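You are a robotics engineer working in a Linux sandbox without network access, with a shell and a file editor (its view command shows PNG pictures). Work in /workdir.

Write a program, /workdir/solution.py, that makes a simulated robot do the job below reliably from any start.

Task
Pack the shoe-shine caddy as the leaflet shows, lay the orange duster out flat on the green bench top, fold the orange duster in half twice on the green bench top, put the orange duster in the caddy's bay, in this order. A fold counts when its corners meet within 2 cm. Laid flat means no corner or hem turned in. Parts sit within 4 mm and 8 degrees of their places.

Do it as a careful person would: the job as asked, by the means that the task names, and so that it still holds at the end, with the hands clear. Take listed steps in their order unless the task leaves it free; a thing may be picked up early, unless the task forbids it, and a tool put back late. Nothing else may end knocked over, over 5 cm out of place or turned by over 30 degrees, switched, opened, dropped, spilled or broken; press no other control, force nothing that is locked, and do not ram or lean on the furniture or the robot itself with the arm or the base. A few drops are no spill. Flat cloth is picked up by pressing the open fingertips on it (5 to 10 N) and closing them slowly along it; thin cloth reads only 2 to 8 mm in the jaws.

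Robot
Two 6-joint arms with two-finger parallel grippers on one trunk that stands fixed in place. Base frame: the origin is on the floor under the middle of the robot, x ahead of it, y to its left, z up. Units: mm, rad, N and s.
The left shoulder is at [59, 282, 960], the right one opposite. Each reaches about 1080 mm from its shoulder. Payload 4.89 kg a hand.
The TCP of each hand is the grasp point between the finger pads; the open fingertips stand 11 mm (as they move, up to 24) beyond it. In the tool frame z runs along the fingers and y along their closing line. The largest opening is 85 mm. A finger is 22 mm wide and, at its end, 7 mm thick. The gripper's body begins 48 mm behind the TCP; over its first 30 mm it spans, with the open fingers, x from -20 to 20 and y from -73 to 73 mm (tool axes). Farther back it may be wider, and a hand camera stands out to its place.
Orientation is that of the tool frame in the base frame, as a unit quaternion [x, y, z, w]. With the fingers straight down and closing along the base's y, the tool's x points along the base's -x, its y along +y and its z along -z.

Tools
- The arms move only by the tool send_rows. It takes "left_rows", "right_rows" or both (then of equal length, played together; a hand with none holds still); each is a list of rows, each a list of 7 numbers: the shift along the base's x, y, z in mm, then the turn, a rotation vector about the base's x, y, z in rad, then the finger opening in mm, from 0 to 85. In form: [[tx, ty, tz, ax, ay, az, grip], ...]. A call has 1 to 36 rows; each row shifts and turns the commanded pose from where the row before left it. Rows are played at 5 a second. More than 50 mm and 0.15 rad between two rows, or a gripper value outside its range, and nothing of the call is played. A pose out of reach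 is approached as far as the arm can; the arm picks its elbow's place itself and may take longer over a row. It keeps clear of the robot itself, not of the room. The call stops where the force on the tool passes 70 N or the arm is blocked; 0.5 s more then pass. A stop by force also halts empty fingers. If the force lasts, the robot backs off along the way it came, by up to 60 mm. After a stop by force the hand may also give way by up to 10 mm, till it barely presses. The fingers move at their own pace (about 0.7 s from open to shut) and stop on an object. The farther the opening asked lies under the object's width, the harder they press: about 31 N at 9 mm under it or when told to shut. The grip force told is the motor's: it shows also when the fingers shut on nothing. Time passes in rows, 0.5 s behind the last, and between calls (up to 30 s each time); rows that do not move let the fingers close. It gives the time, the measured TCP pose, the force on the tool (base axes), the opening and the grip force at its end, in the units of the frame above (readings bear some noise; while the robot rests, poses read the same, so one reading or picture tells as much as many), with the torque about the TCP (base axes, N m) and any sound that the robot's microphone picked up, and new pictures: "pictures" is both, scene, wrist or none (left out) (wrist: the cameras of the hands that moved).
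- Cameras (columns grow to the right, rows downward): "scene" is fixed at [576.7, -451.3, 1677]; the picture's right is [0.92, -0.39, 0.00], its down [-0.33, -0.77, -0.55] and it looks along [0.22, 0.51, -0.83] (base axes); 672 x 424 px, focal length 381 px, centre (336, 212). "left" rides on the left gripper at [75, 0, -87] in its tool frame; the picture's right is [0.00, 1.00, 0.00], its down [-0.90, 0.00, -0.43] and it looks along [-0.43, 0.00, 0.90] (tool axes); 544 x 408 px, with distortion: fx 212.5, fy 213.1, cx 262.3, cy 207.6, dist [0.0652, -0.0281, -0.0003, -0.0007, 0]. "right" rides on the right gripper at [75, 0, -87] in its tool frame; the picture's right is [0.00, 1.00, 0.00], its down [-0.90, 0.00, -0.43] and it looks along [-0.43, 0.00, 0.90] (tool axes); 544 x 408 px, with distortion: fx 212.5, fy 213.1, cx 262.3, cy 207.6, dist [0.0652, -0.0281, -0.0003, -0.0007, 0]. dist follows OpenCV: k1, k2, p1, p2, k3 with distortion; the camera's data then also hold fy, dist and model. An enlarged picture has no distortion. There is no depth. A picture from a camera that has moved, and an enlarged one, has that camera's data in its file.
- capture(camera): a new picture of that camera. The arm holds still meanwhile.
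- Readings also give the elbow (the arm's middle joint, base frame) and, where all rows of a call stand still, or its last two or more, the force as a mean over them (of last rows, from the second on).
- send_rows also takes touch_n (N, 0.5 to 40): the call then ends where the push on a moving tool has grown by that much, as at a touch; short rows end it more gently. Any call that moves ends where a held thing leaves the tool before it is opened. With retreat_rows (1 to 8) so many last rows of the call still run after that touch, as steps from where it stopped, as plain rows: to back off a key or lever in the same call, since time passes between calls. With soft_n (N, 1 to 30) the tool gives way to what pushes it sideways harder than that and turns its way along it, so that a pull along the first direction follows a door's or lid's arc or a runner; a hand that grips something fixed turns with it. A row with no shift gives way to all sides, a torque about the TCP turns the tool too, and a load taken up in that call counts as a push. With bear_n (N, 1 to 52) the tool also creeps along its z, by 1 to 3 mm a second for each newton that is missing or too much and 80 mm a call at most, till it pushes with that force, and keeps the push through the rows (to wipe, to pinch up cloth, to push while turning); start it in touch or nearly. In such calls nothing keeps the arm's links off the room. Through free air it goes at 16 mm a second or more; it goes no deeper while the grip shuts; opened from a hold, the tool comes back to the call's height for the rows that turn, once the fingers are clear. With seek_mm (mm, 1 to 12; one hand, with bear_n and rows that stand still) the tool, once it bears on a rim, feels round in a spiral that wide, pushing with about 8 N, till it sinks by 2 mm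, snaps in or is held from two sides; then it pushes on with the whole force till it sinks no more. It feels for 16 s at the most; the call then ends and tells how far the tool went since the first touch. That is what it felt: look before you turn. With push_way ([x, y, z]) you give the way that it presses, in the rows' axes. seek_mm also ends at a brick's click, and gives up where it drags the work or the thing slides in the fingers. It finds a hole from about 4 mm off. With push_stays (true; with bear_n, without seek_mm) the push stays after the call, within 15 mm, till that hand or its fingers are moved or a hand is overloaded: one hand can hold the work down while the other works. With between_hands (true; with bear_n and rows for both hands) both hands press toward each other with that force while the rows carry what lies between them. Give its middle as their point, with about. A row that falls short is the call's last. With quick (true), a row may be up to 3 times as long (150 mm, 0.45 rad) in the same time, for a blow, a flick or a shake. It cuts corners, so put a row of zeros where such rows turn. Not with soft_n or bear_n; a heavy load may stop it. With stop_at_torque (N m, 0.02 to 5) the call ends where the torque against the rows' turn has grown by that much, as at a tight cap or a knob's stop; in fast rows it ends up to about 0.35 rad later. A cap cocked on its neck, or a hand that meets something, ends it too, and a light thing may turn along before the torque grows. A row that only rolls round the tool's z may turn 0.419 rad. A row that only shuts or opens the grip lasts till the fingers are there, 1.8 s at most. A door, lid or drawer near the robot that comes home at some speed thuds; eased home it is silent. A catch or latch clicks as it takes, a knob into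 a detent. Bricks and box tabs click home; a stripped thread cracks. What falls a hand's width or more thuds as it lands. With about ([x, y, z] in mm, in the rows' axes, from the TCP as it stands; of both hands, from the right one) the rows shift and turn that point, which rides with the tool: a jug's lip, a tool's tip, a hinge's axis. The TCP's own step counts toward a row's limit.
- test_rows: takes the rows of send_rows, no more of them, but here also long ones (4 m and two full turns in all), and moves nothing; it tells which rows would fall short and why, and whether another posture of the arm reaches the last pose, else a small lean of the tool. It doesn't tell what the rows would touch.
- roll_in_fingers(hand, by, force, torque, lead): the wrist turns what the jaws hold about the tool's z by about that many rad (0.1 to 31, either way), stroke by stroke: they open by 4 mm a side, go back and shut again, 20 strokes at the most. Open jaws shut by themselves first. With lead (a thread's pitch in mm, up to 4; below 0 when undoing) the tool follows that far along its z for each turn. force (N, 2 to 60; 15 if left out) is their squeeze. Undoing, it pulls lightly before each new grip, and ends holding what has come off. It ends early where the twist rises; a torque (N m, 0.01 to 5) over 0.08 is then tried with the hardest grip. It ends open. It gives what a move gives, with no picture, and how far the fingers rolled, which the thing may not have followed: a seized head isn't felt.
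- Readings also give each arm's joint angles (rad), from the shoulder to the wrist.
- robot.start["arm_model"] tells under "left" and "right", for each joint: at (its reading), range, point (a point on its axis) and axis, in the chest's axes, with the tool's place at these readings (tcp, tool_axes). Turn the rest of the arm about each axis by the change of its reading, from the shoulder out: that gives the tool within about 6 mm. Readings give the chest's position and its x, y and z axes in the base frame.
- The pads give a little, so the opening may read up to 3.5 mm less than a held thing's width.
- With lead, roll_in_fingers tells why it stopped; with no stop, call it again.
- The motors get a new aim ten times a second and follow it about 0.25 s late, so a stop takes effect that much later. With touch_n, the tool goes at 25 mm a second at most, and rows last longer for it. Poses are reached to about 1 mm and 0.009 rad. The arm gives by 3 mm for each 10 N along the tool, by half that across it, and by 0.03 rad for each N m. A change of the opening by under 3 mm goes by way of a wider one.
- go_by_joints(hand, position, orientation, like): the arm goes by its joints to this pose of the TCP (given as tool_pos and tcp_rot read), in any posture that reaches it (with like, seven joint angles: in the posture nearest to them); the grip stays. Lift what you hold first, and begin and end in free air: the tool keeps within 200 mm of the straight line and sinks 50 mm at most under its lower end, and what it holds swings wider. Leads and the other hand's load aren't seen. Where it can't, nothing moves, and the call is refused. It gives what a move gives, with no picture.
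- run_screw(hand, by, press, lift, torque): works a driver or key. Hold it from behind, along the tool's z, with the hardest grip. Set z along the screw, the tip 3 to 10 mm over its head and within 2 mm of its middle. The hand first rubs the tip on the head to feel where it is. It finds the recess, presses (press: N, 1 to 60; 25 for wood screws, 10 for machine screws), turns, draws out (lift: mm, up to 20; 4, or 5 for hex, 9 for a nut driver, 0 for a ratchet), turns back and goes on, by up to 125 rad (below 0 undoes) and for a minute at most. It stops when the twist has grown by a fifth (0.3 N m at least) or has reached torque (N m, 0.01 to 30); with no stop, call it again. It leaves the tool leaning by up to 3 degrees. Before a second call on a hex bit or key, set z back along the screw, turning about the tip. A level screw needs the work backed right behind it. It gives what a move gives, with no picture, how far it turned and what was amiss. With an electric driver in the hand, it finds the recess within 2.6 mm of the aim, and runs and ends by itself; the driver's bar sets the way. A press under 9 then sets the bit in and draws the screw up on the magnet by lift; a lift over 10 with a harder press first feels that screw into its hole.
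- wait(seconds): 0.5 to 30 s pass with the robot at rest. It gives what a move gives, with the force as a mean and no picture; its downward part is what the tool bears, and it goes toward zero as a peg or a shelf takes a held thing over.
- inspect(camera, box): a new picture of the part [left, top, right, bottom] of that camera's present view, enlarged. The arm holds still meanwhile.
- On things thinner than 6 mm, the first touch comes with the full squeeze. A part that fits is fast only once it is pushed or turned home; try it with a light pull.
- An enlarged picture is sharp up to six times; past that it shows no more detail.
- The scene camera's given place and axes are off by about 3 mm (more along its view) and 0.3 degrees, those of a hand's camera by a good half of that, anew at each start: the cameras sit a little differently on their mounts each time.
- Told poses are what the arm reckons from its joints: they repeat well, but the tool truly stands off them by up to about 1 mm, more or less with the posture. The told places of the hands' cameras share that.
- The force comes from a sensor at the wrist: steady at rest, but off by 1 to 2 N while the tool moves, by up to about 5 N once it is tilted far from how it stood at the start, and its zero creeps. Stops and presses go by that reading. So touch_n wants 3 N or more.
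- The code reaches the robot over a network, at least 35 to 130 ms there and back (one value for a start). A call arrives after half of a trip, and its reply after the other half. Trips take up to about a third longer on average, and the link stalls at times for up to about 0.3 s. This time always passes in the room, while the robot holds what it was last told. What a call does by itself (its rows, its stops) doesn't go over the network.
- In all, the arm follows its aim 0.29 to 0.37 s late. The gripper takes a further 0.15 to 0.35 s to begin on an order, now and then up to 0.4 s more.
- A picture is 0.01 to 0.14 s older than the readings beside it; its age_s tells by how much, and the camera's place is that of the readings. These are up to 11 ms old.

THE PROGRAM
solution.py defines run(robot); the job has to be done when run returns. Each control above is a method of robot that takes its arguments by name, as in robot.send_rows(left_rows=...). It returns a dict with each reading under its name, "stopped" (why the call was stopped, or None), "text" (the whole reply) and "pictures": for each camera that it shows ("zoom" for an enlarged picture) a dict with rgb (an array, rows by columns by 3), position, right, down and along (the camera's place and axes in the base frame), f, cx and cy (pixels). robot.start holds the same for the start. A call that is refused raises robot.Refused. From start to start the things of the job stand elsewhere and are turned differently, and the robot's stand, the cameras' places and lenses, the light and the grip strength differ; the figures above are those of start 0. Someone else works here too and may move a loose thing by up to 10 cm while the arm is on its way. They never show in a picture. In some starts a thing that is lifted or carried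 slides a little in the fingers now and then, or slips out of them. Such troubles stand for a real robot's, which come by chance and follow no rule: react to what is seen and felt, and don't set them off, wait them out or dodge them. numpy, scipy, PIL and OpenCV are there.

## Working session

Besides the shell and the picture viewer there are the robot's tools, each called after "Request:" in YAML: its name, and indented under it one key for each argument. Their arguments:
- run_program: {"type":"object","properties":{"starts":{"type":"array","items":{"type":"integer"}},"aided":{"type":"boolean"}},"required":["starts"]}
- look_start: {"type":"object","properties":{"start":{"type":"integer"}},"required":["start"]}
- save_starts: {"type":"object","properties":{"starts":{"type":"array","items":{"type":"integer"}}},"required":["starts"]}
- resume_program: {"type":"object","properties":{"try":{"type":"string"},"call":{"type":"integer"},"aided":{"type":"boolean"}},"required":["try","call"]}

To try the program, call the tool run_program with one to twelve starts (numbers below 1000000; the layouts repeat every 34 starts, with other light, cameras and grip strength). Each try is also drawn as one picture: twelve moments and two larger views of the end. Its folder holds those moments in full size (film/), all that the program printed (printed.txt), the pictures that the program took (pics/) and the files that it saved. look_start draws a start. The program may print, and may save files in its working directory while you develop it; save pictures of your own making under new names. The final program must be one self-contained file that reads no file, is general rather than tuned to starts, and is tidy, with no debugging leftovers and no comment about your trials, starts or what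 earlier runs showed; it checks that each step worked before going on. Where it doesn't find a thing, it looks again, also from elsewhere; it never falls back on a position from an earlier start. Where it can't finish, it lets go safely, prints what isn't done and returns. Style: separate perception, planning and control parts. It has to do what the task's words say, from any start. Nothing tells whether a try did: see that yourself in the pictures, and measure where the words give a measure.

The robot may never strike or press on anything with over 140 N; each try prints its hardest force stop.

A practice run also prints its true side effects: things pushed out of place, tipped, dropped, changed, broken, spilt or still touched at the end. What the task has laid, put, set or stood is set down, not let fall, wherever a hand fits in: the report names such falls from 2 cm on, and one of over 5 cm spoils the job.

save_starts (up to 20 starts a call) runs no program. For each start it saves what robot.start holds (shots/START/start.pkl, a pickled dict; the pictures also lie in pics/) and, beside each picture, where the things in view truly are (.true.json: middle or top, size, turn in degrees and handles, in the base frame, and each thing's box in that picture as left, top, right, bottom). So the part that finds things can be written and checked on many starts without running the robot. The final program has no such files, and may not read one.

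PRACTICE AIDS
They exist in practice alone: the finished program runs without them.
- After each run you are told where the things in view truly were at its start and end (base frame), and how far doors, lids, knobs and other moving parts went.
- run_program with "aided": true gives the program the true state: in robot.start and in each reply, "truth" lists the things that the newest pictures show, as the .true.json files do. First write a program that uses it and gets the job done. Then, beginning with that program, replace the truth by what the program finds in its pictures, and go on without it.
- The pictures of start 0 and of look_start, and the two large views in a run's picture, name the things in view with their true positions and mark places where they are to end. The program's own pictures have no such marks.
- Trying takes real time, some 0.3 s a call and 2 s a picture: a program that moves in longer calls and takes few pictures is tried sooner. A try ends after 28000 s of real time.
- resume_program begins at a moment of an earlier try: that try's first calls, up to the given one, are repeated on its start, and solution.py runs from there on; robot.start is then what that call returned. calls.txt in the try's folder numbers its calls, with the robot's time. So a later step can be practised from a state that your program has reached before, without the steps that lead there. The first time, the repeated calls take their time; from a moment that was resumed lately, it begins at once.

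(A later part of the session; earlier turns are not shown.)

Request:
run_program:
  starts: [0,1,2,3,4,5,6,7,8,9,11,13]
  aided: true

```text
start 0: the program ran to its end; ended at 580 s after 323 calls; force stops 0; side effects: none; picture: runs/018_start0/film.png
truly, at the start (base frame, mm): black wax tin middle [823.0, -332.0, 753.0], turned -115.0 degrees; brown wax tin middle [1027.0, -99.0, 753.0], turned -137.0 degrees; cream wax tin middle [790.0, -181.0, 753.0], turned 71.0 degrees; black dauber middle [660.0, -64.0, 768.0], turned -72.0 degrees; brown dauber middle [950.0, -296.0, 768.0], turned 159.0 degrees; cream dauber middle [759.0, -250.0, 768.0], turned 91.0 degrees; blue cream pot middle [651.0, -170.0, 763.0], turned 173.0 degrees; red cream pot middle [992.0, -215.0, 763.0], turned -117.0 degrees; black buffing brush middle [867.0, -148.0, 758.0], turned -107.0 degrees; brown buffing brush middle [742.0, -83.0, 758.0], turned 31.0 degrees; orange duster middle [845.0, 373.0, 761.0], its own corners [[934.0, 401.0, 745.0], [909.0, 325.0, 742.0], [880.0, 336.0, 767.0], [758.0, 459.0, 742.0]], 26% lying open; green bench top top [980.0, 200.0, 740.0], turned -90.0 degrees; caddy's bay top [752.0, 90.0, 752.0], turned -90.0 degrees; shoe-shine caddy middle [845.0, 90.0, 758.0], turned -90.0 degrees
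truly, at the end (base frame, mm): black wax tin middle [879.0, 161.0, 765.0], turned -114.0 degrees; brown wax tin middle [880.0, 90.0, 765.0], turned -137.0 degrees; cream wax tin middle [879.0, 18.0, 765.0], turned 70.0 degrees; black dauber middle [947.0, 131.0, 780.0], turned -70.0 degrees; brown dauber middle [946.0, 90.0, 780.0], turned 159.0 degrees; cream dauber middle [947.0, 49.0, 780.0], turned 91.0 degrees; blue cream pot middle [948.0, 177.0, 775.0], turned 173.0 degrees; red cream pot middle [948.0, 5.0, 775.0], turned -115.0 degrees; black buffing brush middle [1003.0, 146.0, 770.0], turned -90.0 degrees; brown buffing brush middle [1002.0, 35.0, 770.0], turned -90.0 degrees; orange duster middle [845.0, 373.0, 761.0], its own corners [[934.0, 401.0, 745.0], [909.0, 325.0, 742.0], [880.0, 336.0, 767.0], [758.0, 459.0, 742.0]], 26% lying open; green bench top top [980.0, 200.0, 740.0], turned -90.0 degrees; caddy's bay top [752.0, 90.0, 752.0], turned -90.0 degrees; shoe-shine caddy middle [845.0, 90.0, 758.0], turned -90.0 degrees; leaflet middle [1197.0, 92.0, 873.0], turned -92.0 degrees

start 1: the program ran to its end; ended at 404 s after 263 calls; force stops 0; side effects: none; picture: runs/018_start1/film.png
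truly, at the start (base frame, mm): black wax tin middle [677.0, -275.0, 753.0], turned 169.0 degrees; brown wax tin middle [339.0, -584.0, 753.0], turned 58.0 degrees; cream wax tin middle [659.0, -384.0, 753.0], turned 124.0 degrees; black dauber middle [540.0, -263.0, 768.0], turned -1.0 degrees; brown dauber middle [447.0, -262.0, 768.0], turned -107.0 degrees; cream dauber middle [614.0, -275.0, 768.0], turned 22.0 degrees; blue cream pot middle [555.0, -454.0, 763.0], turned -143.0 degrees; red cream pot middle [333.0, -419.0, 763.0], turned -132.0 degrees; black buffing brush middle [359.0, -297.0, 758.0], turned 46.0 degrees; brown buffing brush middle [423.0, -402.0, 758.0], turned 7.0 degrees; orange duster middle [448.0, 146.0, 758.0], its own corners [[555.0, 169.0, 784.0], [494.0, 78.0, 742.0], [459.0, 98.0, 761.0], [400.0, 259.0, 747.0]], 30% lying open; green bench top top [630.0, 0.0, 740.0], turned -90.0 degrees; caddy's bay top [402.0, -110.0, 752.0], turned -90.0 degrees; shoe-shine caddy middle [495.0, -110.0, 758.0], turned -90.0 degrees; leaflet middle [841.0, -80.0, 873.0], turned -87.0 degrees
truly, at the end (base frame, mm): black wax tin middle [677.0, -275.0, 753.0], turned 169.0 degrees; brown wax tin middle [339.0, -584.0, 753.0], turned 58.0 degrees; cream wax tin middle [659.0, -384.0, 753.0], turned 124.0 degrees; black dauber middle [596.0, -70.0, 780.0], turned 0.0 degrees; brown dauber middle [595.0, -157.0, 775.0], turned -83.0 degrees; cream dauber middle [614.0, -275.0, 768.0], turned 22.0 degrees; blue cream pot middle [597.0, -23.0, 775.0], turned -143.0 degrees; red cream pot middle [598.0, -196.0, 775.0], turned -131.0 degrees; black buffing brush middle [652.0, -55.0, 770.0], turned 90.0 degrees; brown buffing brush middle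 [653.0, -165.0, 770.0], turned 90.0 degrees; orange duster middle [448.0, 146.0, 758.0], its own corners [[555.0, 169.0, 784.0], [494.0, 78.0, 742.0], [459.0, 98.0, 761.0], [400.0, 259.0, 747.0]], 30% lying open; green bench top top [630.0, 0.0, 740.0], turned -90.0 degrees; caddy's bay top [402.0, -110.0, 752.0], turned -90.0 degrees; leaflet middle [841.0, -80.0, 873.0], turned -87.0 degrees; shoe-shine caddy middle [495.0, -110.0, 758.0], turned -90.0 degrees

start 2: the program ran to its end; ended at 487 s after 293 calls; force stops 0; side effects: none; picture: runs/018_start2/film.png
truly, at the start (base frame, mm): black wax tin middle [794.0, -361.0, 753.0], turned -137.0 degrees; brown wax tin middle [656.0, -253.0, 753.0], turned -10.0 degrees; cream wax tin middle [1048.0, -280.0, 753.0], turned -107.0 degrees; black dauber middle [892.0, -260.0, 768.0], turned 122.0 degrees; brown dauber middle [695.0, -320.0, 768.0], turned 143.0 degrees; cream dauber middle [676.0, -435.0, 768.0], turned 160.0 degrees; blue cream pot middle [750.0, -489.0, 763.0], turned -116.0 degrees; red cream pot middle [625.0, -330.0, 763.0], turned 87.0 degrees; black buffing brush middle [774.0, -265.0, 758.0], turned 3.0 degrees; brown buffing brush middle [920.0, -412.0, 758.0], turned 37.0 degrees; orange duster middle [789.0, 240.0, 755.0], its own corners [[868.0, 308.0, 745.0], [863.0, 229.0, 741.0], [800.0, 120.0, 774.0], [672.0, 299.0, 745.0]], 37% lying open; green bench top top [930.0, 100.0, 740.0], turned -90.0 degrees; caddy's bay top [702.0, -10.0, 752.0], turned -90.0 degrees; shoe-shine caddy middle [795.0, -10.0, 758.0], turned -90.0 degrees
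truly, at the end (base frame, mm): black wax tin middle [794.0, -361.0, 753.0], turned -137.0 degrees; brown wax tin middle [656.0, -253.0, 753.0], turned -10.0 degrees; cream wax tin middle [1048.0, -280.0, 753.0], turned -107.0 degrees; black dauber middle [897.0, 30.0, 780.0], turned 122.0 degrees; brown dauber middle [695.0, -320.0, 768.0], turned 143.0 degrees; cream dauber middle [676.0, -435.0, 768.0], turned 160.0 degrees; blue cream pot middle [898.0, 77.0, 775.0], turned -116.0 degrees; red cream pot middle [898.0, -95.0, 775.0], turned 89.0 degrees; black buffing brush middle [952.0, 46.0, 770.0], turned -90.0 degrees; brown buffing brush middle [952.0, -65.0, 770.0], turned 90.0 degrees; orange duster middle [789.0, 240.0, 755.0], its own corners [[868.0, 308.0, 745.0], [863.0, 229.0, 741.0], [800.0, 120.0, 774.0], [672.0, 299.0, 745.0]], 37% lying open; green bench top top [930.0, 100.0, 740.0], turned -90.0 degrees; caddy's bay top [702.0, -10.0, 752.0], turned -90.0 degrees; leaflet middle [1124.0, 19.0, 873.0], turned -98.0 degrees; shoe-shine caddy middle [795.0, -10.0, 758.0], turned -90.0 degrees

start 3: the program ran to its end; ended at 457 s after 280 calls; force stops 0; side effects: none; picture: runs/018_start3/film.png
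truly, at the start (base frame, mm): black wax tin middle [530.0, -331.0, 753.0], turned -113.0 degrees; brown wax tin middle [490.0, -243.0, 753.0], turned -152.0 degrees; cream wax tin middle [780.0, -351.0, 753.0], turned -39.0 degrees; black dauber middle [510.0, -400.0, 768.0], turned -33.0 degrees; brown dauber middle [599.0, -345.0, 768.0], turned 76.0 degrees; cream dauber middle [649.0, -280.0, 768.0], turned -24.0 degrees; blue cream pot middle [874.0, -359.0, 763.0], turned 9.0 degrees; red cream pot middle [531.0, -493.0, 763.0], turned 97.0 degrees; black buffing brush middle [811.0, -261.0, 758.0], turned 173.0 degrees; brown buffing brush middle [662.0, -496.0, 758.0], turned 102.0 degrees; orange duster middle [575.0, 273.0, 760.0], its own corners [[664.0, 312.0, 752.0], [645.0, 230.0, 742.0], [611.0, 241.0, 766.0], [478.0, 357.0, 741.0]], 28% lying open; green bench top top [780.0, 50.0, 740.0], turned -90.0 degrees; caddy's bay top [552.0, -60.0, 752.0], turned -90.0 degrees; shoe-shine caddy middle [645.0, -60.0, 758.0], turned -90.0 degrees
truly, at the end (base frame, mm): black wax tin middle [530.0, -331.0, 753.0], turned -113.0 degrees; brown wax tin middle [490.0, -243.0, 753.0], turned -152.0 degrees; cream wax tin middle [780.0, -351.0, 753.0], turned -39.0 degrees; black dauber middle [510.0, -400.0, 768.0], turned -33.0 degrees; brown dauber middle [599.0, -345.0, 768.0], turned 76.0 degrees; cream dauber middle [649.0, -280.0, 768.0], turned -24.0 degrees; blue cream pot middle [745.0, 23.0, 775.0], turned 11.0 degrees; red cream pot middle [745.0, -148.0, 775.0], turned 97.0 degrees; black buffing brush middle [800.0, -8.0, 770.0], turned 90.0 degrees; brown buffing brush middle [800.0, -118.0, 770.0], turned 89.0 degrees; orange duster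 middle [575.0, 273.0, 760.0], its own corners [[664.0, 312.0, 752.0], [645.0, 230.0, 742.0], [611.0, 241.0, 766.0], [478.0, 357.0, 741.0]], 28% lying open; green bench top top [780.0, 50.0, 740.0], turned -90.0 degrees; caddy's bay top [550.0, -61.0, 752.0], turned -90.0 degrees; leaflet middle [1009.0, -79.0, 873.0], turned -88.0 degrees; shoe-shine caddy middle [643.0, -62.0, 758.0], turned -90.0 degrees

start 4: the program ran to its end; ended at 352 s after 195 calls; force stops 0; side effects: none; picture: runs/018_start4/film.png
truly, at the start (base frame, mm): black wax tin middle [537.0, -234.0, 753.0], turned -76.0 degrees; brown wax tin middle [432.0, -182.0, 753.0], turned -95.0 degrees; cream wax tin middle [706.0, -188.0, 753.0], turned -79.0 degrees; black dauber middle [473.0, -276.0, 768.0], turned 114.0 degrees; brown dauber middle [429.0, -257.0, 768.0], turned 0.0 degrees; cream dauber middle [871.0, -229.0, 768.0], turned 145.0 degrees; blue cream pot middle [538.0, -308.0, 763.0], turned 33.0 degrees; red cream pot middle [456.0, -363.0, 763.0], turned -6.0 degrees; black buffing brush middle [798.0, -309.0, 758.0], turned -176.0 degrees; brown buffing brush middle [572.0, -427.0, 758.0], turned 36.0 degrees; orange duster middle [626.0, 339.0, 758.0], its own corners [[654.0, 450.0, 741.0], [696.0, 309.0, 748.0], [659.0, 290.0, 766.0], [533.0, 413.0, 746.0]], 30% lying open; green bench top top [730.0, 100.0, 740.0], turned -90.0 degrees; caddy's bay top [502.0, -10.0, 752.0], turned -90.0 degrees; shoe-shine caddy middle [595.0, -10.0, 758.0], turned -90.0 degrees
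truly, at the end (base frame, mm): black wax tin middle [630.0, 62.0, 765.0], turned -75.0 degrees; brown wax tin middle [629.0, -11.0, 765.0], turned -125.0 degrees; cream wax tin middle [630.0, -83.0, 765.0], turned -49.0 degrees; black dauber middle [697.0, 30.0, 780.0], turned 114.0 degrees; brown dauber middle [697.0, -11.0, 780.0], turned 0.0 degrees; cream dauber middle [698.0, -51.0, 780.0], turned 145.0 degrees; blue cream pot middle [699.0, 76.0, 775.0], turned 33.0 degrees; red cream pot middle [698.0, -96.0, 775.0], turned -6.0 degrees; black buffing brush middle [752.0, 44.0, 770.0], turned -90.0 degrees; brown buffing brush middle [751.0, -66.0, 770.0], turned 90.0 degrees; orange duster middle [626.0, 339.0, 758.0], its own corners [[654.0, 450.0, 741.0], [696.0, 309.0, 748.0], [659.0, 290.0, 766.0], [533.0, 413.0, 746.0]], 30% lying open; green bench top top [730.0, 100.0, 740.0], turned -90.0 degrees; caddy's bay top [502.0, -10.0, 752.0], turned -90.0 degrees; shoe-shine caddy middle [595.0, -10.0, 758.0], turned -90.0 degrees; leaflet middle [926.0, 59.0, 873.0], turned -85.0 degrees

start 5: the program ran to its end; ended at 337 s after 216 calls; force stops 0; side effects: none; picture: runs/018_start5/film.png
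truly, at the start (base frame, mm): black wax tin middle [740.0, -289.0, 753.0], turned 111.0 degrees; brown wax tin middle [632.0, -232.0, 753.0], turned 25.0 degrees; cream wax tin middle [612.0, -493.0, 753.0], turned 99.0 degrees; black dauber middle [674.0, -336.0, 768.0], turned 60.0 degrees; brown dauber middle [764.0, -492.0, 768.0], turned -91.0 degrees; cream dauber middle [735.0, -379.0, 768.0], turned -154.0 degrees; blue cream pot middle [852.0, -232.0, 763.0], turned 149.0 degrees; red cream pot middle [542.0, -401.0, 763.0], turned -84.0 degrees; black buffing brush middle [618.0, -370.0, 758.0], turned -85.0 degrees; brown buffing brush middle [945.0, -427.0, 758.0], turned 100.0 degrees; orange duster middle [729.0, 315.0, 752.0], its own corners [[827.0, 405.0, 741.0], [786.0, 268.0, 741.0], [663.0, 199.0, 750.0], [670.0, 431.0, 745.0]], 44% lying open; green bench top top [880.0, 50.0, 740.0], turned -90.0 degrees; caddy's bay top [652.0, -60.0, 752.0], turned -90.0 degrees; shoe-shine caddy middle [745.0, -60.0, 758.0], turned -90.0 degrees
truly, at the end (base frame, mm): black wax tin middle [740.0, -289.0, 753.0], turned 111.0 degrees; brown wax tin middle [632.0, -232.0, 753.0], turned 25.0 degrees; cream wax tin middle [612.0, -493.0, 753.0], turned 99.0 degrees; black dauber middle [674.0, -336.0, 768.0], turned 60.0 degrees; brown dauber middle [764.0, -492.0, 768.0], turned -91.0 degrees; cream dauber middle [735.0, -379.0, 768.0], turned -154.0 degrees; blue cream pot middle [848.0, -72.0, 786.0], turned 153.0 degrees; red cream pot middle [542.0, -401.0, 763.0], turned -84.0 degrees; black buffing brush middle [902.0, -5.0, 770.0], turned -90.0 degrees; brown buffing brush middle [903.0, -114.0, 770.0], turned 90.0 degrees; orange duster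 middle [729.0, 315.0, 752.0], its own corners [[827.0, 405.0, 741.0], [786.0, 268.0, 741.0], [663.0, 199.0, 750.0], [670.0, 431.0, 745.0]], 44% lying open; green bench top top [880.0, 50.0, 740.0], turned -90.0 degrees; caddy's bay top [652.0, -60.0, 752.0], turned -90.0 degrees; leaflet middle [1061.0, -21.0, 873.0], turned -89.0 degrees; shoe-shine caddy middle [745.0, -60.0, 758.0], turned -90.0 degrees

start 6: the program ran to its end; ended at 346 s after 186 calls; force stops 0; side effects: none; picture: runs/018_start6/film.png
truly, at the start (base frame, mm): black wax tin middle [541.0, -407.0, 753.0], turned 0.0 degrees; brown wax tin middle [321.0, -197.0, 753.0], turned -96.0 degrees; cream wax tin middle [453.0, -200.0, 753.0], turned 91.0 degrees; black dauber middle [378.0, -348.0, 768.0], turned -117.0 degrees; brown dauber middle [462.0, -143.0, 768.0], turned 77.0 degrees; cream dauber middle [436.0, -319.0, 768.0], turned -95.0 degrees; red cream pot middle [378.0, -288.0, 763.0], turned 116.0 degrees; black buffing brush middle [673.0, -194.0, 758.0], turned -9.0 degrees; brown buffing brush middle [601.0, -296.0, 758.0], turned 10.0 degrees; orange duster middle [396.0, 398.0, 759.0], its own corners [[453.0, 488.0, 749.0], [436.0, 341.0, 742.0], [419.0, 346.0, 741.0], [330.0, 493.0, 741.0]], 26% lying open; green bench top top [580.0, 150.0, 740.0], turned -90.0 degrees; caddy's bay top [352.0, 40.0, 752.0], turned -90.0 degrees; leaflet middle [798.0, 157.0, 873.0], turned -91.0 degrees; shoe-shine caddy middle [445.0, 40.0, 758.0], turned -90.0 degrees
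truly, at the end (base frame, mm): black wax tin middle [479.0, 112.0, 765.0], turned -1.0 degrees; brown wax tin middle [480.0, 40.0, 765.0], turned -97.0 degrees; cream wax tin middle [479.0, -32.0, 765.0], turned 61.0 degrees; black dauber middle [546.0, 79.0, 780.0], turned -117.0 degrees; brown dauber middle [547.0, 40.0, 780.0], turned 77.0 degrees; cream dauber middle [547.0, 0.0, 780.0], turned -94.0 degrees; blue cream pot middle [548.0, 125.0, 775.0], turned 116.0 degrees; red cream pot middle [548.0, -47.0, 775.0], turned 116.0 degrees; black buffing brush middle [602.0, 95.0, 770.0], turned -90.0 degrees; brown buffing brush middle [601.0, -14.0, 770.0], turned 90.0 degrees; orange duster middle [396.0, 398.0, 759.0], its own corners [[453.0, 488.0, 749.0], [436.0, 341.0, 742.0], [419.0, 346.0, 741.0], [330.0, 493.0, 741.0]], 26% lying open; green bench top top [580.0, 150.0, 740.0], turned -90.0 degrees; caddy's bay top [352.0, 40.0, 752.0], turned -90.0 degrees; shoe-shine caddy middle [445.0, 40.0, 758.0], turned -90.0 degrees; leaflet middle [798.0, 157.0, 873.0], turned -91.0 degrees

start 7: the program ran to its end; ended at 862 s after 313 calls; force stops 0; side effects: none; picture: runs/018_start7/film.png
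truly, at the start (base frame, mm): black wax tin middle [837.0, -463.0, 753.0], turned -159.0 degrees; brown wax tin middle [562.0, -348.0, 753.0], turned -112.0 degrees; cream wax tin middle [734.0, -258.0, 753.0], turned 116.0 degrees; black dauber middle [832.0, -368.0, 768.0], turned 126.0 degrees; brown dauber middle [544.0, -481.0, 768.0], turned -160.0 degrees; cream dauber middle [617.0, -239.0, 768.0], turned 125.0 degrees; blue cream pot middle [700.0, -456.0, 763.0], turned 93.0 degrees; red cream pot middle [538.0, -425.0, 763.0], turned 82.0 degrees; black buffing brush middle [820.0, -282.0, 758.0], turned -72.0 degrees; brown buffing brush middle [895.0, -339.0, 758.0], turned -90.0 degrees; orange duster middle [666.0, 179.0, 759.0], its own corners [[754.0, 207.0, 745.0], [728.0, 145.0, 742.0], [691.0, 134.0, 754.0], [583.0, 270.0, 750.0]], 30% lying open; green bench top top [830.0, 50.0, 740.0], turned -90.0 degrees; caddy's bay top [602.0, -60.0, 752.0], turned -90.0 degrees; shoe-shine caddy middle [695.0, -60.0, 758.0], turned -90.0 degrees
truly, at the end (base frame, mm): black wax tin middle [837.0, -463.0, 753.0], turned -159.0 degrees; brown wax tin middle [562.0, -348.0, 753.0], turned -112.0 degrees; cream wax tin middle [734.0, -258.0, 753.0], turned 116.0 degrees; black dauber middle [832.0, -368.0, 768.0], turned 126.0 degrees; brown dauber middle [544.0, -481.0, 768.0], turned -160.0 degrees; cream dauber middle [617.0, -239.0, 768.0], turned 125.0 degrees; blue cream pot middle [700.0, -456.0, 763.0], turned 93.0 degrees; red cream pot middle [538.0, -425.0, 763.0], turned 82.0 degrees; black buffing brush middle [826.0, -259.0, 758.0], turned -64.0 degrees; brown buffing brush middle [895.0, -339.0, 758.0], turned -90.0 degrees; orange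 duster middle [666.0, 179.0, 759.0], its own corners [[754.0, 207.0, 745.0], [728.0, 145.0, 742.0], [691.0, 134.0, 754.0], [583.0, 270.0, 750.0]], 30% lying open; green bench top top [830.0, 50.0, 740.0], turned -90.0 degrees; caddy's bay top [574.0, -65.0, 752.0], turned -90.0 degrees; leaflet middle [1037.0, -130.0, 873.0], turned -87.0 degrees; shoe-shine caddy middle [667.0, -66.0, 758.0], turned -90.0 degrees

start 8: the program ran to its end; ended at 557 s after 288 calls; force stops 0; side effects: none; picture: runs/018_start8/film.png
truly, at the start (base frame, mm): black wax tin middle [776.0, -398.0, 753.0], turned 130.0 degrees; brown wax tin middle [1068.0, -220.0, 753.0], turned 126.0 degrees; cream wax tin middle [631.0, -255.0, 753.0], turned -160.0 degrees; black dauber middle [618.0, -105.0, 768.0], turned -41.0 degrees; brown dauber middle [743.0, -280.0, 768.0], turned 25.0 degrees; cream dauber middle [958.0, -237.0, 768.0], turned 36.0 degrees; blue cream pot middle [773.0, -74.0, 763.0], turned -70.0 degrees; red cream pot middle [877.0, -139.0, 763.0], turned -129.0 degrees; black buffing brush middle [960.0, -100.0, 758.0], turned 104.0 degrees; brown buffing brush middle [811.0, -223.0, 758.0], turned -3.0 degrees; orange duster middle [687.0, 423.0, 758.0], its own corners [[787.0, 430.0, 748.0], [737.0, 367.0, 743.0], [607.0, 328.0, 741.0], [645.0, 536.0, 746.0]], 34% lying open; green bench top top [930.0, 200.0, 740.0], turned -90.0 degrees; caddy's bay top [702.0, 90.0, 752.0], turned -90.0 degrees; shoe-shine caddy middle [795.0, 90.0, 758.0], turned -90.0 degrees
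truly, at the end (base frame, mm): black wax tin middle [831.0, 162.0, 765.0], turned 137.0 degrees; brown wax tin middle [830.0, 90.0, 765.0], turned 126.0 degrees; cream wax tin middle [829.0, 16.0, 765.0], turned -162.0 degrees; black dauber middle [896.0, 128.0, 780.0], turned -41.0 degrees; brown dauber middle [896.0, 89.0, 780.0], turned -5.0 degrees; cream dauber middle [896.0, 49.0, 780.0], turned 36.0 degrees; blue cream pot middle [898.0, 176.0, 775.0], turned -70.0 degrees; red cream pot middle [898.0, 3.0, 775.0], turned -130.0 degrees; black buffing brush middle [952.0, 145.0, 770.0], turned 90.0 degrees; brown buffing brush middle [951.0, 34.0, 770.0], turned -90.0 degrees; orange duster middle [687.0, 423.0, 758.0], its own corners [[787.0, 430.0, 748.0], [737.0, 367.0, 743.0], [607.0, 328.0, 741.0], [645.0, 536.0, 746.0]], 34% lying open; green bench top top [930.0, 200.0, 740.0], turned -90.0 degrees; caddy's bay top [702.0, 89.0, 752.0], turned -90.0 degrees; shoe-shine caddy middle [795.0, 89.0, 758.0], turned -90.0 degrees; leaflet middle [1160.0, 106.0, 873.0], turned -92.0 degrees

start 9: the program ran to its end; ended at 372 s after 206 calls; force stops 0; side effects: none; picture: runs/018_start9/film.png
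truly, at the start (base frame, mm): black wax tin middle [546.0, -185.0, 753.0], turned -19.0 degrees; brown wax tin middle [401.0, -226.0, 753.0], turned -3.0 degrees; cream wax tin middle [392.0, -349.0, 753.0], turned -175.0 degrees; black dauber middle [556.0, -292.0, 768.0], turned -146.0 degrees; brown dauber middle [363.0, -470.0, 768.0], turned 45.0 degrees; cream dauber middle [355.0, -418.0, 768.0], turned 136.0 degrees; blue cream pot middle [501.0, -452.0, 763.0], turned -22.0 degrees; red cream pot middle [304.0, -349.0, 763.0], turned -15.0 degrees; black buffing brush middle [659.0, -194.0, 758.0], turned 90.0 degrees; brown buffing brush middle [658.0, -369.0, 758.0], turned 150.0 degrees; orange duster middle [512.0, 252.0, 758.0], its own corners [[578.0, 350.0, 768.0], [575.0, 195.0, 741.0], [539.0, 190.0, 741.0], [408.0, 297.0, 755.0]], 29% lying open; green bench top top [630.0, 100.0, 740.0], turned -90.0 degrees; caddy's bay top [402.0, -10.0, 752.0], turned -90.0 degrees; leaflet middle [839.0, -85.0, 873.0], turned -80.0 degrees; shoe-shine caddy middle [495.0, -10.0, 758.0], turned -90.0 degrees
truly, at the end (base frame, mm): black wax tin middle [530.0, 63.0, 765.0], turned -34.0 degrees; brown wax tin middle [529.0, -10.0, 765.0], turned -2.0 degrees; cream wax tin middle [530.0, -82.0, 765.0], turned 155.0 degrees; black dauber middle [597.0, 30.0, 780.0], turned -146.0 degrees; brown dauber middle [597.0, -10.0, 780.0], turned 45.0 degrees; cream dauber middle [598.0, -50.0, 780.0], turned 136.0 degrees; blue cream pot middle [598.0, 77.0, 775.0], turned -23.0 degrees; red cream pot middle [598.0, -96.0, 775.0], turned -15.0 degrees; black buffing brush middle [653.0, 45.0, 770.0], turned 90.0 degrees; brown buffing brush middle [652.0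, -65.0, 770.0], turned 90.0 degrees; orange duster middle [512.0, 252.0, 758.0], its own corners [[578.0, 350.0, 768.0], [575.0, 195.0, 741.0], [539.0, 190.0, 741.0], [408.0, 297.0, 755.0]], 29% lying open; green bench top top [630.0, 100.0, 740.0], turned -90.0 degrees; caddy's bay top [402.0, -10.0, 752.0], turned -90.0 degrees; shoe-shine caddy middle [495.0, -10.0, 758.0], turned -90.0 degrees; leaflet middle [839.0, -85.0, 873.0], turned -80.0 degrees

start 11: the program ran to its end; ended at 389 s after 206 calls; force stops 0; side effects: none; picture: runs/018_start11/film.png
truly, at the start (base frame, mm): black wax tin middle [813.0, -287.0, 753.0], turned 88.0 degrees; brown wax tin middle [756.0, -409.0, 753.0], turned 71.0 degrees; cream wax tin middle [889.0, -453.0, 753.0], turned 163.0 degrees; black dauber middle [678.0, -552.0, 768.0], turned 163.0 degrees; brown dauber middle [677.0, -342.0, 768.0], turned -52.0 degrees; cream dauber middle [713.0, -487.0, 768.0], turned 85.0 degrees; blue cream pot middle [837.0, -375.0, 763.0], turned -173.0 degrees; red cream pot middle [761.0, -508.0, 763.0], turned 84.0 degrees; black buffing brush middle [949.0, -285.0, 758.0], turned 31.0 degrees; brown buffing brush middle [1066.0, -384.0, 758.0], turned 42.0 degrees; orange duster middle [775.0, 155.0, 757.0], its own corners [[875.0, 199.0, 761.0], [830.0, 110.0, 745.0], [753.0, 41.0, 746.0], [697.0, 244.0, 748.0]], 33% lying open; green bench top top [980.0, 0.0, 740.0], turned -90.0 degrees; caddy's bay top [752.0, -110.0, 752.0], turned -90.0 degrees
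truly, at the end (base frame, mm): black wax tin middle [880.0, -38.0, 765.0], turned 118.0 degrees; brown wax tin middle [880.0, -110.0, 765.0], turned 71.0 degrees; cream wax tin middle [878.0, -183.0, 765.0], turned 163.0 degrees; black dauber middle [947.0, -71.0, 780.0], turned 162.0 degrees; brown dauber middle [947.0, -111.0, 780.0], turned -52.0 degrees; cream dauber middle [946.0, -150.0, 780.0], turned 86.0 degrees; blue cream pot middle [948.0, -23.0, 775.0], turned -173.0 degrees; red cream pot middle [948.0, -196.0, 775.0], turned 84.0 degrees; black buffing brush middle [1002.0, -56.0, 770.0], turned 89.0 degrees; brown buffing brush middle [1003.0, -166.0, 770.0], turned 89.0 degrees; orange duster middle [775.0, 155.0, 757.0], its own corners [[875.0, 199.0, 761.0], [830.0, 110.0, 745.0], [753.0, 41.0, 746.0], [697.0, 244.0, 748.0]], 33% lying open; green bench top top [980.0, 0.0, 740.0], turned -90.0 degrees; caddy's bay top [752.0, -110.0, 752.0], turned -90.0 degrees; shoe-shine caddy middle [845.0, -110.0, 758.0], turned -90.0 degrees; leaflet middle [1191.0, 3.0, 873.0], turned -85.0 degrees

start 13: the program ran to its end; ended at 447 s after 278 calls; force stops 0; side effects: none; picture: runs/018_start13/film.png
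truly, at the start (base frame, mm): black wax tin middle [998.0, -140.0, 753.0], turned 164.0 degrees; brown wax tin middle [629.0, -208.0, 753.0], turned 65.0 degrees; cream wax tin middle [742.0, -139.0, 753.0], turned -25.0 degrees; black dauber middle [685.0, -322.0, 768.0], turned 161.0 degrees; brown dauber middle [775.0, -295.0, 768.0], turned -158.0 degrees; cream dauber middle [640.0, -319.0, 768.0], turned -84.0 degrees; blue cream pot middle [735.0, -218.0, 763.0], turned -39.0 degrees; red cream pot middle [829.0, -398.0, 763.0], turned -79.0 degrees; black buffing brush middle [816.0, -186.0, 758.0], turned -84.0 degrees; brown buffing brush middle [636.0, -122.0, 758.0], turned 4.0 degrees; orange duster middle [786.0, 364.0, 753.0], its own corners [[884.0, 463.0, 741.0], [845.0, 318.0, 741.0], [694.0, 244.0, 741.0], [721.0, 478.0, 748.0]], 46% lying open; green bench top top [930.0, 150.0, 740.0], turned -90.0 degrees; caddy's bay top [702.0, 40.0, 752.0], turned -90.0 degrees; shoe-shine caddy middle [795.0, 40.0, 758.0], turned -90.0 degrees
truly, at the end (base frame, mm): black wax tin middle [998.0, -140.0, 753.0], turned 164.0 degrees; brown wax tin middle [629.0, -208.0, 753.0], turned 65.0 degrees; cream wax tin middle [742.0, -139.0, 753.0], turned -25.0 degrees; black dauber middle [685.0, -322.0, 768.0], turned 161.0 degrees; brown dauber middle [775.0, -295.0, 768.0], turned -158.0 degrees; cream dauber middle [640.0, -319.0, 768.0], turned -84.0 degrees; blue cream pot middle [897.0, 127.0, 775.0], turned -38.0 degrees; red cream pot middle [897.0, -45.0, 775.0], turned -79.0 degrees; black buffing brush middle [952.0, 95.0, 770.0], turned -91.0 degrees; brown buffing brush middle [952.0, -14.0, 770.0], turned 90.0 degrees; orange duster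 middle [786.0, 364.0, 753.0], its own corners [[884.0, 463.0, 741.0], [845.0, 318.0, 741.0], [694.0, 244.0, 741.0], [721.0, 478.0, 748.0]], 46% lying open; green bench top top [930.0, 150.0, 740.0], turned -90.0 degrees; caddy's bay top [702.0, 40.0, 752.0], turned -90.0 degrees; shoe-shine caddy middle [795.0, 40.0, 758.0], turned -90.0 degrees
```

```bash
cd /workdir/runs; for s in 1 2 3 5 7 13; do echo "== $s"; grep -E "looking again|GAVE|trouble|call " 018_start$s/dev.txt | cut -c1-170 | uniq -c | head -14; done
```

```text
== 1
      1       call 113 send_rows stopped in row 14 (right hand): the held thing left the tool; the commanded pose is now the measured one
      1 [113 197.3] trouble brown dauber stopped in row 14 (right hand): the held thing left the tool; the commanded pose is now the measured one
      1 brown dauber: stopped in row 14 (right hand): the held thing left the tool; the commanded pose is now the measured one; looking again
      6 brown dauber: not to be seen; looking again
      1 GAVE UP the brown dauber is not in its place
== 2
      1       call 106 send_rows the right tool went since the first touch: [-1.8, -4.2, -10.7]|stopped in row 3 (right hand): it sank and bears again, or is held from two sides;
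      7 brown dauber: not to be seen; looking again
      1 GAVE UP the brown dauber is not in its place
== 3
      1       call 76 send_rows the right tool went since the first touch: [-1.0, -4.7, -0.2]
      1       call 93 send_rows the right tool went since the first touch: [-3.2, -0.7, -0.1]
      7 black dauber: not to be seen; looking again
      1 GAVE UP the black dauber is not in its place
== 5
      1       call 36 send_rows the right tool went since the first touch: [-1.5, -1.1, -9.7]|stopped in row 3 (right hand): it sank and bears again, or is held from two sides; t
      1       call 66 send_rows stopped in row 18 (right hand): the held thing left the tool; the commanded pose is now the measured one
      1 [66 130.6] trouble blue cream pot stopped in row 18 (right hand): the held thing left the tool; the commanded pose is now the measured one
      1 blue cream pot: stopped in row 18 (right hand): the held thing left the tool; the commanded pose is now the measured one; looking again
      6 blue cream pot: not to be seen; looking again
      1 GAVE UP the blue cream pot is not in its place
== 7
      1       call 39 send_rows the right tool went since the first touch: [-5.8, -3.7, -1.5]
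      1       call 47 send_rows the right tool went since the first touch: [-0.6, 0.9, -1.4]
      1       call 55 send_rows the right tool went since the first touch: [-0.5, -0.1, -1.0]
      1 [58 148.5] trouble black buffing brush it does not go into its hole
      1 black buffing brush: it does not go into its hole; looking again
      1       call 81 send_rows the right tool went since the first touch: [-4.7, -5.8, -0.6]
      1       call 89 send_rows the right tool went since the first touch: [-2.7, 3.3, -0.7]
      1       call 97 send_rows the right tool went since the first touch: [-1.0, 5.9, -0.1]
      1 [100 268.0] trouble black buffing brush it does not go into its hole
      1 black buffing brush: it does not go into its hole; looking again
      1       call 121 send_rows the right tool went since the first touch: [-0.4, 0.0, -1.3]
      1       call 129 send_rows the right tool went since the first touch: [-1.5, 4.5, -1.1]
      1       call 137 send_rows the right tool went since the first touch: [-1.1, -0.1, -1.3]|stopped in row 3 (right hand): it sank and bears again, or is held from two sides; 
      1 [140 380.4] trouble black buffing brush it does not go into its hole
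== 13
      7 black dauber: not to be seen; looking again
      1 GAVE UP the black dauber is not in its place
```

```bash
cd /workdir/runs; echo == 1; grep -B7 -A4 "call 113" 018_start1/dev.txt | cut -c1-220;  echo == 5; grep -B4 -A5 "call 66" 018_start5/dev.txt | cut -c1-220; echo == 7; head -24 018_start7/dev.txt | cut -c1-200; echo; grep -h surveyed 018_start{2,3,13}/dev.txt | cut -c1-200 | awk 'NR%8<3'
```

```text
== 1
[97 169.7] gripped black dauber 21.6 20.6 [0.1, -0.3, 0.7]
[99 173.2] caddy black dauber found 0.95 moved [0.4 0.2] yaw 0.07
[100 173.2] held black dauber found 0.81 yaw 1.05 tip 0.00 foot shift [ 0.2  0.4 -0.5] tilt 0.8 true (array([-0.3,  1.2,  0.4]), 0)
[102 177.6] down black dauber [-0.6  0.  -0.8] [-0.6, -0.6, 3.7] [0.05, 0.02, 0.0] 
[104 180.6] left black dauber true in caddy [-1.  0.] foot 752.0 tilt 0 caddy [495.0, -110.0] -90.0
[109 188.0] pick brown dauber right pitch 0.0 grip 30 yaw 1.31 open 46.0 found 0.91 moved [0.4 0.2] err [ 0.1 -1.4] 
[112 193.7] gripped brown dauber 23.5 20.5 [0.1, -0.5, 0.5]
      call 113 send_rows stopped in row 14 (right hand): the held thing left the tool; the commanded pose is now the measured one
[113 197.3] trouble brown dauber stopped in row 14 (right hand): the held thing left the tool; the commanded pose is now the measured one
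brown dauber: stopped in row 14 (right hand): the held thing left the tool; the commanded pose is now the measured one; looking again
[114 199.0] survey brown dauber ['brown dauber']
[143 239.3] surveyed brown dauber [('brober', None)]
== 5
[55 108.8] down brown buffing brush [-0.1  0.6  0.9] [-0.3, 0.9, 3.8] [-0.22, 0.01, 0.01] 
[57 111.7] left brown buffing brush true in caddy [1. 1.] foot 752.0 tilt 0 caddy [745.0, -60.0] -90.0
[62 120.7] pick blue cream pot right pitch 0.25 grip 33 yaw 0.52 open 58.0 found 0.85 moved [-0.2  0.4] err [ 0.1 -1.8] 
[65 126.6] gripped blue cream pot 35.1 31.4 [0.1, -0.7, 0.4]
      call 66 send_rows stopped in row 18 (right hand): the held thing left the tool; the commanded pose is now the measured one
[66 130.6] trouble blue cream pot stopped in row 18 (right hand): the held thing left the tool; the commanded pose is now the measured one
blue cream pot: stopped in row 18 (right hand): the held thing left the tool; the commanded pose is now the measured one; looking again
[67 132.3] survey blue cream pot ['blue cream pot']
[96 171.3] surveyed blue cream pot [('blupot', None)]
blue cream pot: not to be seen; looking again
== 7
bench err [1. 1.] caddy err [2.4 3.2] leaflet [(array([ 951., -130.]), np.float64(2.6), np.float64(216.18929410029753))] [1037.0, -130.0, 873.0]
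mount [-1.9  0.2 -3.3] caddy err [0.2 1.2]
[15 24.0] survey black buffing brush ['black buffing brush', 'brown buffing brush', 'blue cream pot', 'red cream pot', 'black dauber', 'brown dauber', 'cream dauber', 'black wax tin', 'brown wax tin',
[25 35.0] surveyed black buffing brush []
[27 52.9] pick black buffing brush right pitch -0.25 grip 19 yaw -1.23 open 52.0 found 0.88 moved [-1.4  2. ] err [-0.4  1.9] 0.5
[31 59.7] gripped black buffing brush 30.0 43.0 [0.3, -0.5, 1.0]
[33 63.7] caddy black buffing brush found 0.83 moved [ 0.7 -0.1] yaw 0.20
[34 63.7] held black buffing brush found 0.89 yaw -1.57 tip 0.00 foot shift [0.3 3.  0.2] tilt 0.2 true (array([ 0.5, 27.9, -0.8]), 0)
[38 69.5] down black buffing brush [ 0.9  0.2 11.5] [-1.0, 0.2, 1.3] [-0.04, -0.14, -0.04] stopped in row 6 (right hand):
      call 39 send_rows the right tool went since the first touch: [-5.8, -3.7, -1.5]
[39 86.8] seek black buffing brush [-4.9 -3.4 10.2] [8.6, 1.6, 4.0] [0.23, -0.33, -0.05] 
[40 88.5] slide black buffing brush [-5.  -3.2 10.3] [8.0, -3.8, 4.4] [0.13, -0.34, -0.03] 
[41 90.6] slide black buffing brush [-5.5 -5.   9.4] [7.6, 4.3, 3.4] [0.27, -0.36, -0.07] 
[43 93.3] caddy black buffing brush found 0.80 moved [-3.7 -0.6] yaw 0.06
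[44 93.3] held black buffing brush found 0.86 yaw -1.57 tip 0.00 foot shift [-0.2  3.   0.3] tilt 0.2 true (array([-0.3, 27.8, -0.3]), 1)
[46 97.1] down black buffing brush [-0.1  0.1 11.4] [-0.3, 0.1, 0.9] [0.03, -0.05, -0.04] stopped in row 6 (right hand):
      call 47 send_rows the right tool went since the first touch: [-0.6, 0.9, -1.4]
[47 114.4] seek black buffing brush [-0.4  0.8  9.6] [-8.1, -5.8, 6.6] [0.14, 0.13, 0.29] 
[48 116.0] slide black buffing brush [-1.   3.5  9.9] [-5.7, -4.7, 4.2] [0.15, 0.11, 0.2] 
[49 118.1] slide black buffing brush [-0.6  3.1  9. ] [-5.6, 2.8, 4.0] [0.42, 0.03, 0.25] 
[51 120.9] caddy black buffing brush found 0.81 moved [-0.1 -0.1] yaw 0.23
[52 120.9] held black buffing brush found 0.93 yaw -1.57 tip 0.00 foot shift [0.1 3.6 1.5] tilt 0.3 true (array([-0.4, 27.9, -0.8]), 0)
[54 124.5] down black buffing brush [-0.1  0.1 12.1] [-0.8, 0.0, 0.9] [0.1, -0.09, -0.03] stopped in row 5 (right hand):
      call 55 send_rows the right tool went since the first touch: [-0.5, -0.1, -1.0]

[44 86.5] surveyed black buffing brush [('blaush', 5.5), ('brober', None)]
[149 281.0] surveyed brown dauber [('brober', None)]
[293 487.1] surveyed brown dauber [('brober', None)]
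[46 76.8] surveyed black buffing brush [('blaber', None)]
[136 254.7] surveyed black dauber [('blaber', None)]
[280 456.9] surveyed black dauber [('blaber', None)]
[44 82.0] surveyed black buffing brush [('blaber', None), ('creber', None)]
[134 236.0] surveyed black dauber [('blaber', None), ('creber', None)]
[278 446.7] surveyed black dauber [('blaber', None), ('creber', None)]
```

```bash
cd /workdir/runs; for s in 0 1 2 3 4 5 6 8 9 11 13; do grep -h " held " 018_start$s/dev.txt | sed -E 's/\[[0-9 .]+\] held //; s/found //; s/foot shift//; s/array//; s/buffing //; s/cream pot/pot/; s/wax //' | awk -v s=$s '{print s": "$0}'; done | tr -s ' ' | cut -c1-110 | awk '$1=="1:"||$1=="5:"||$1=="3:"||$1=="2:"||$1=="8:"'
```

```text
1: black brush 0.99 yaw 1.57 tip 0.00 [0.3 0.9 0.6] tilt 1.0 true (([-0.4, 2.6, 0.7]), 1)
1: brown brush 0.96 yaw 1.57 tip 0.00 [0.3 0.7 0.5] tilt 1.0 true (([0.1, 2.5, 0.3]), 0)
1: blue pot 0.83 yaw 0.52 tip 0.00 [ 1. 0. -1.] tilt 0.0 true (([ 1.6, 1.7, -0.6]), 0)
1: red pot 0.91 yaw 0.01 tip 0.00 [-0.8 -0.4 -0.4] tilt 0.7 true (([-0.2, 0.4, 0.7]), 0)
1: black dauber 0.81 yaw 1.05 tip 0.00 [ 0.2 0.4 -0.5] tilt 0.8 true (([-0.3, 1.2, 0.4]), 0)
1: call 113 send_rows stopped in row 14 (right hand): the held thing left the tool; the commanded pose is now 
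1: [113 197.3] trouble brown dauber stopped in row 14 (right hand): the held thing left the tool; the commande
1: brown dauber: stopped in row 14 (right hand): the held thing left the tool; the commanded pose is now the m
2: black brush 0.89 yaw -1.58 tip -0.03 [-0.1 -4.4 1. ] tilt 2.2 true (([-0.6, -2.9, 0.4]), 1)
2: brown brush 0.86 yaw 1.57 tip 0.00 [-0.5 2.7 -0.7] tilt 0.1 true (([0.4, 0. , 0.2]), 0)
2: blue pot 0.68 yaw 0.00 tip 0.00 [ 0.6 0.8 -0.6] tilt 0.8 true (([ 2.5, -0.5, -0.6]), 0)
2: red pot 0.81 yaw 1.05 tip 0.00 [-3.2 -2.8 -0.6] tilt 0.0 true (([1.1, 0.6, 0.2]), 0)
2: call 106 send_rows the right tool went since the first touch: [-1.8, -4.2, -10.7]|stopped in row 3 (right h
2: black dauber 0.80 yaw 1.05 tip 0.00 [ 0.2 0.9 -0.7] tilt 0.8 true (([ 0.4, -1.3, 0.4]), 2)
3: black brush 0.97 yaw -1.57 tip 0.00 [-0.5 -1.6 0.6] tilt 0.8 true (([0.4, 0.1, 0.2]), 1)
3: brown brush 0.93 yaw 1.58 tip 0.00 [-0.3 -0.2 1. ] tilt 0.5 true (([-0.3, 1.1, 0.1]), 1)
3: blue pot 0.80 yaw -0.00 tip 0.00 [ 0.2 -0.5 -0.4] tilt 0.1 true (([ 2.6, -0. , -0. ]), 1)
3: red pot 0.85 yaw 0.25 tip 0.00 [-0.5 -0.5 -0.4] tilt 0.3 true (([1.4, 0.8, 0.3]), 0)
5: black brush 1.00 yaw -1.57 tip 0.00 [ 0.4 -1.9 -1.5] tilt 0.4 true (([-0.3, -0.2, -2.9]), 1)
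5: call 36 send_rows the right tool went since the first touch: [-1.5, -1.1, -9.7]|stopped in row 3 (right han
5: brown brush 0.98 yaw -1.56 tip 0.00 [ 1. -1.5 0.2] tilt 0.8 true (([-0.2, 0.6, 0.1]), 0)
5: call 66 send_rows stopped in row 18 (right hand): the held thing left the tool; the commanded pose is now t
5: [66 130.6] trouble blue pot stopped in row 18 (right hand): the held thing left the tool; the commanded pos
5: blue pot: stopped in row 18 (right hand): the held thing left the tool; the commanded pose is now the measu
8: brown brush 0.85 yaw -1.58 tip -0.03 [-0. -2.4 -0.4] tilt 0.2 true (([-0.3, -0.7, 0.4]), 2)
8: call 58 send_rows the left tool went since the first touch: [-1.0, -0.9, -10.3]|stopped in row 3 (left hand
8: black brush 0.93 yaw 1.57 tip 0.00 [ 0.1 1.3 -1.8] tilt 0.8 true (([ 0.4, -1.3, -0.6]), 2)
8: call 78 send_rows the left tool went since the first touch: [-0.9, 3.1, -11.3]|stopped in row 3 (left hand)
8: blue pot 0.86 yaw 0.78 tip 0.00 [-0.3 -0.6 -0.5] tilt 0.4 true (([ 0.1, -0.1, -0.1]), 0)
8: red pot 0.86 yaw 1.05 tip 0.00 [ 0.8 -0.1 -1. ] tilt 0.3 true (([-0.2, 0.2, -0.1]), 0)
8: black dauber 0.83 yaw 1.05 tip 0.00 [ 1.5 1.7 -1.2] tilt 1.8 true (([-0.5, -0.7, -0.5]), 1)
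8: brown dauber 0.81 yaw 1.05 tip 0.00 [ 1.3 2. -0.8] tilt 1.4 true (([-0.5, -0.4, 0.7]), 1)
8: cream dauber 0.83 yaw 1.04 tip 0.00 [ 1.1 1.3 -0.8] tilt 1.1 true (([-0.6, -1.1, 0.4]), 1)
8: brown tin 0.81 yaw 0.26 tip 0.00 [ 1.8 0. -1.2] tilt 1.2 true (([-1.1, -0.5, -0.5]), 0)
8: black tin 0.75 yaw -0.27 tip 0.00 [ 1.4 0. -1.6] tilt 0.9 true (([-1.1, 0.2, -1. ]), 0)
8: cream tin 0.83 yaw 0.52 tip 0.00 [-0.6 -1.1 -0.9] tilt 1.5 true (([-0.6, -0.6, -6.5]), 1)
8: cream tin 0.79 yaw 0.52 tip 0.00 [-1. -1.4 -0.3] tilt 1.7 true (([-0. , -0.7, -7.5]), 1)
8: call 256 send_rows the right tool went since the first touch: [-2.1, -3.2, 0.1]|stopped in row 3 (right han
8: cream tin 0.82 yaw 0.52 tip 0.00 [-0.4 -0.8 -1.2] tilt 1.7 true (([ 0.2, -0.6, -6.9]), 0)
8: call 263 send_rows the right tool went since the first touch: [-2.6, -3.0, 0.1]|stopped in row 3 (right han
8: cream tin 0.85 yaw 0.53 tip 0.00 [-1. -1.2 -0.7] tilt 1.7 true (([-0.3, -0.4, -6.8]), 1)
8: cream tin 0.96 yaw 0.52 tip 0.00 [ 2.2 0.6 -2. ] tilt 1.1 true (([-0.1, 0.2, 0.1]), 1)
```

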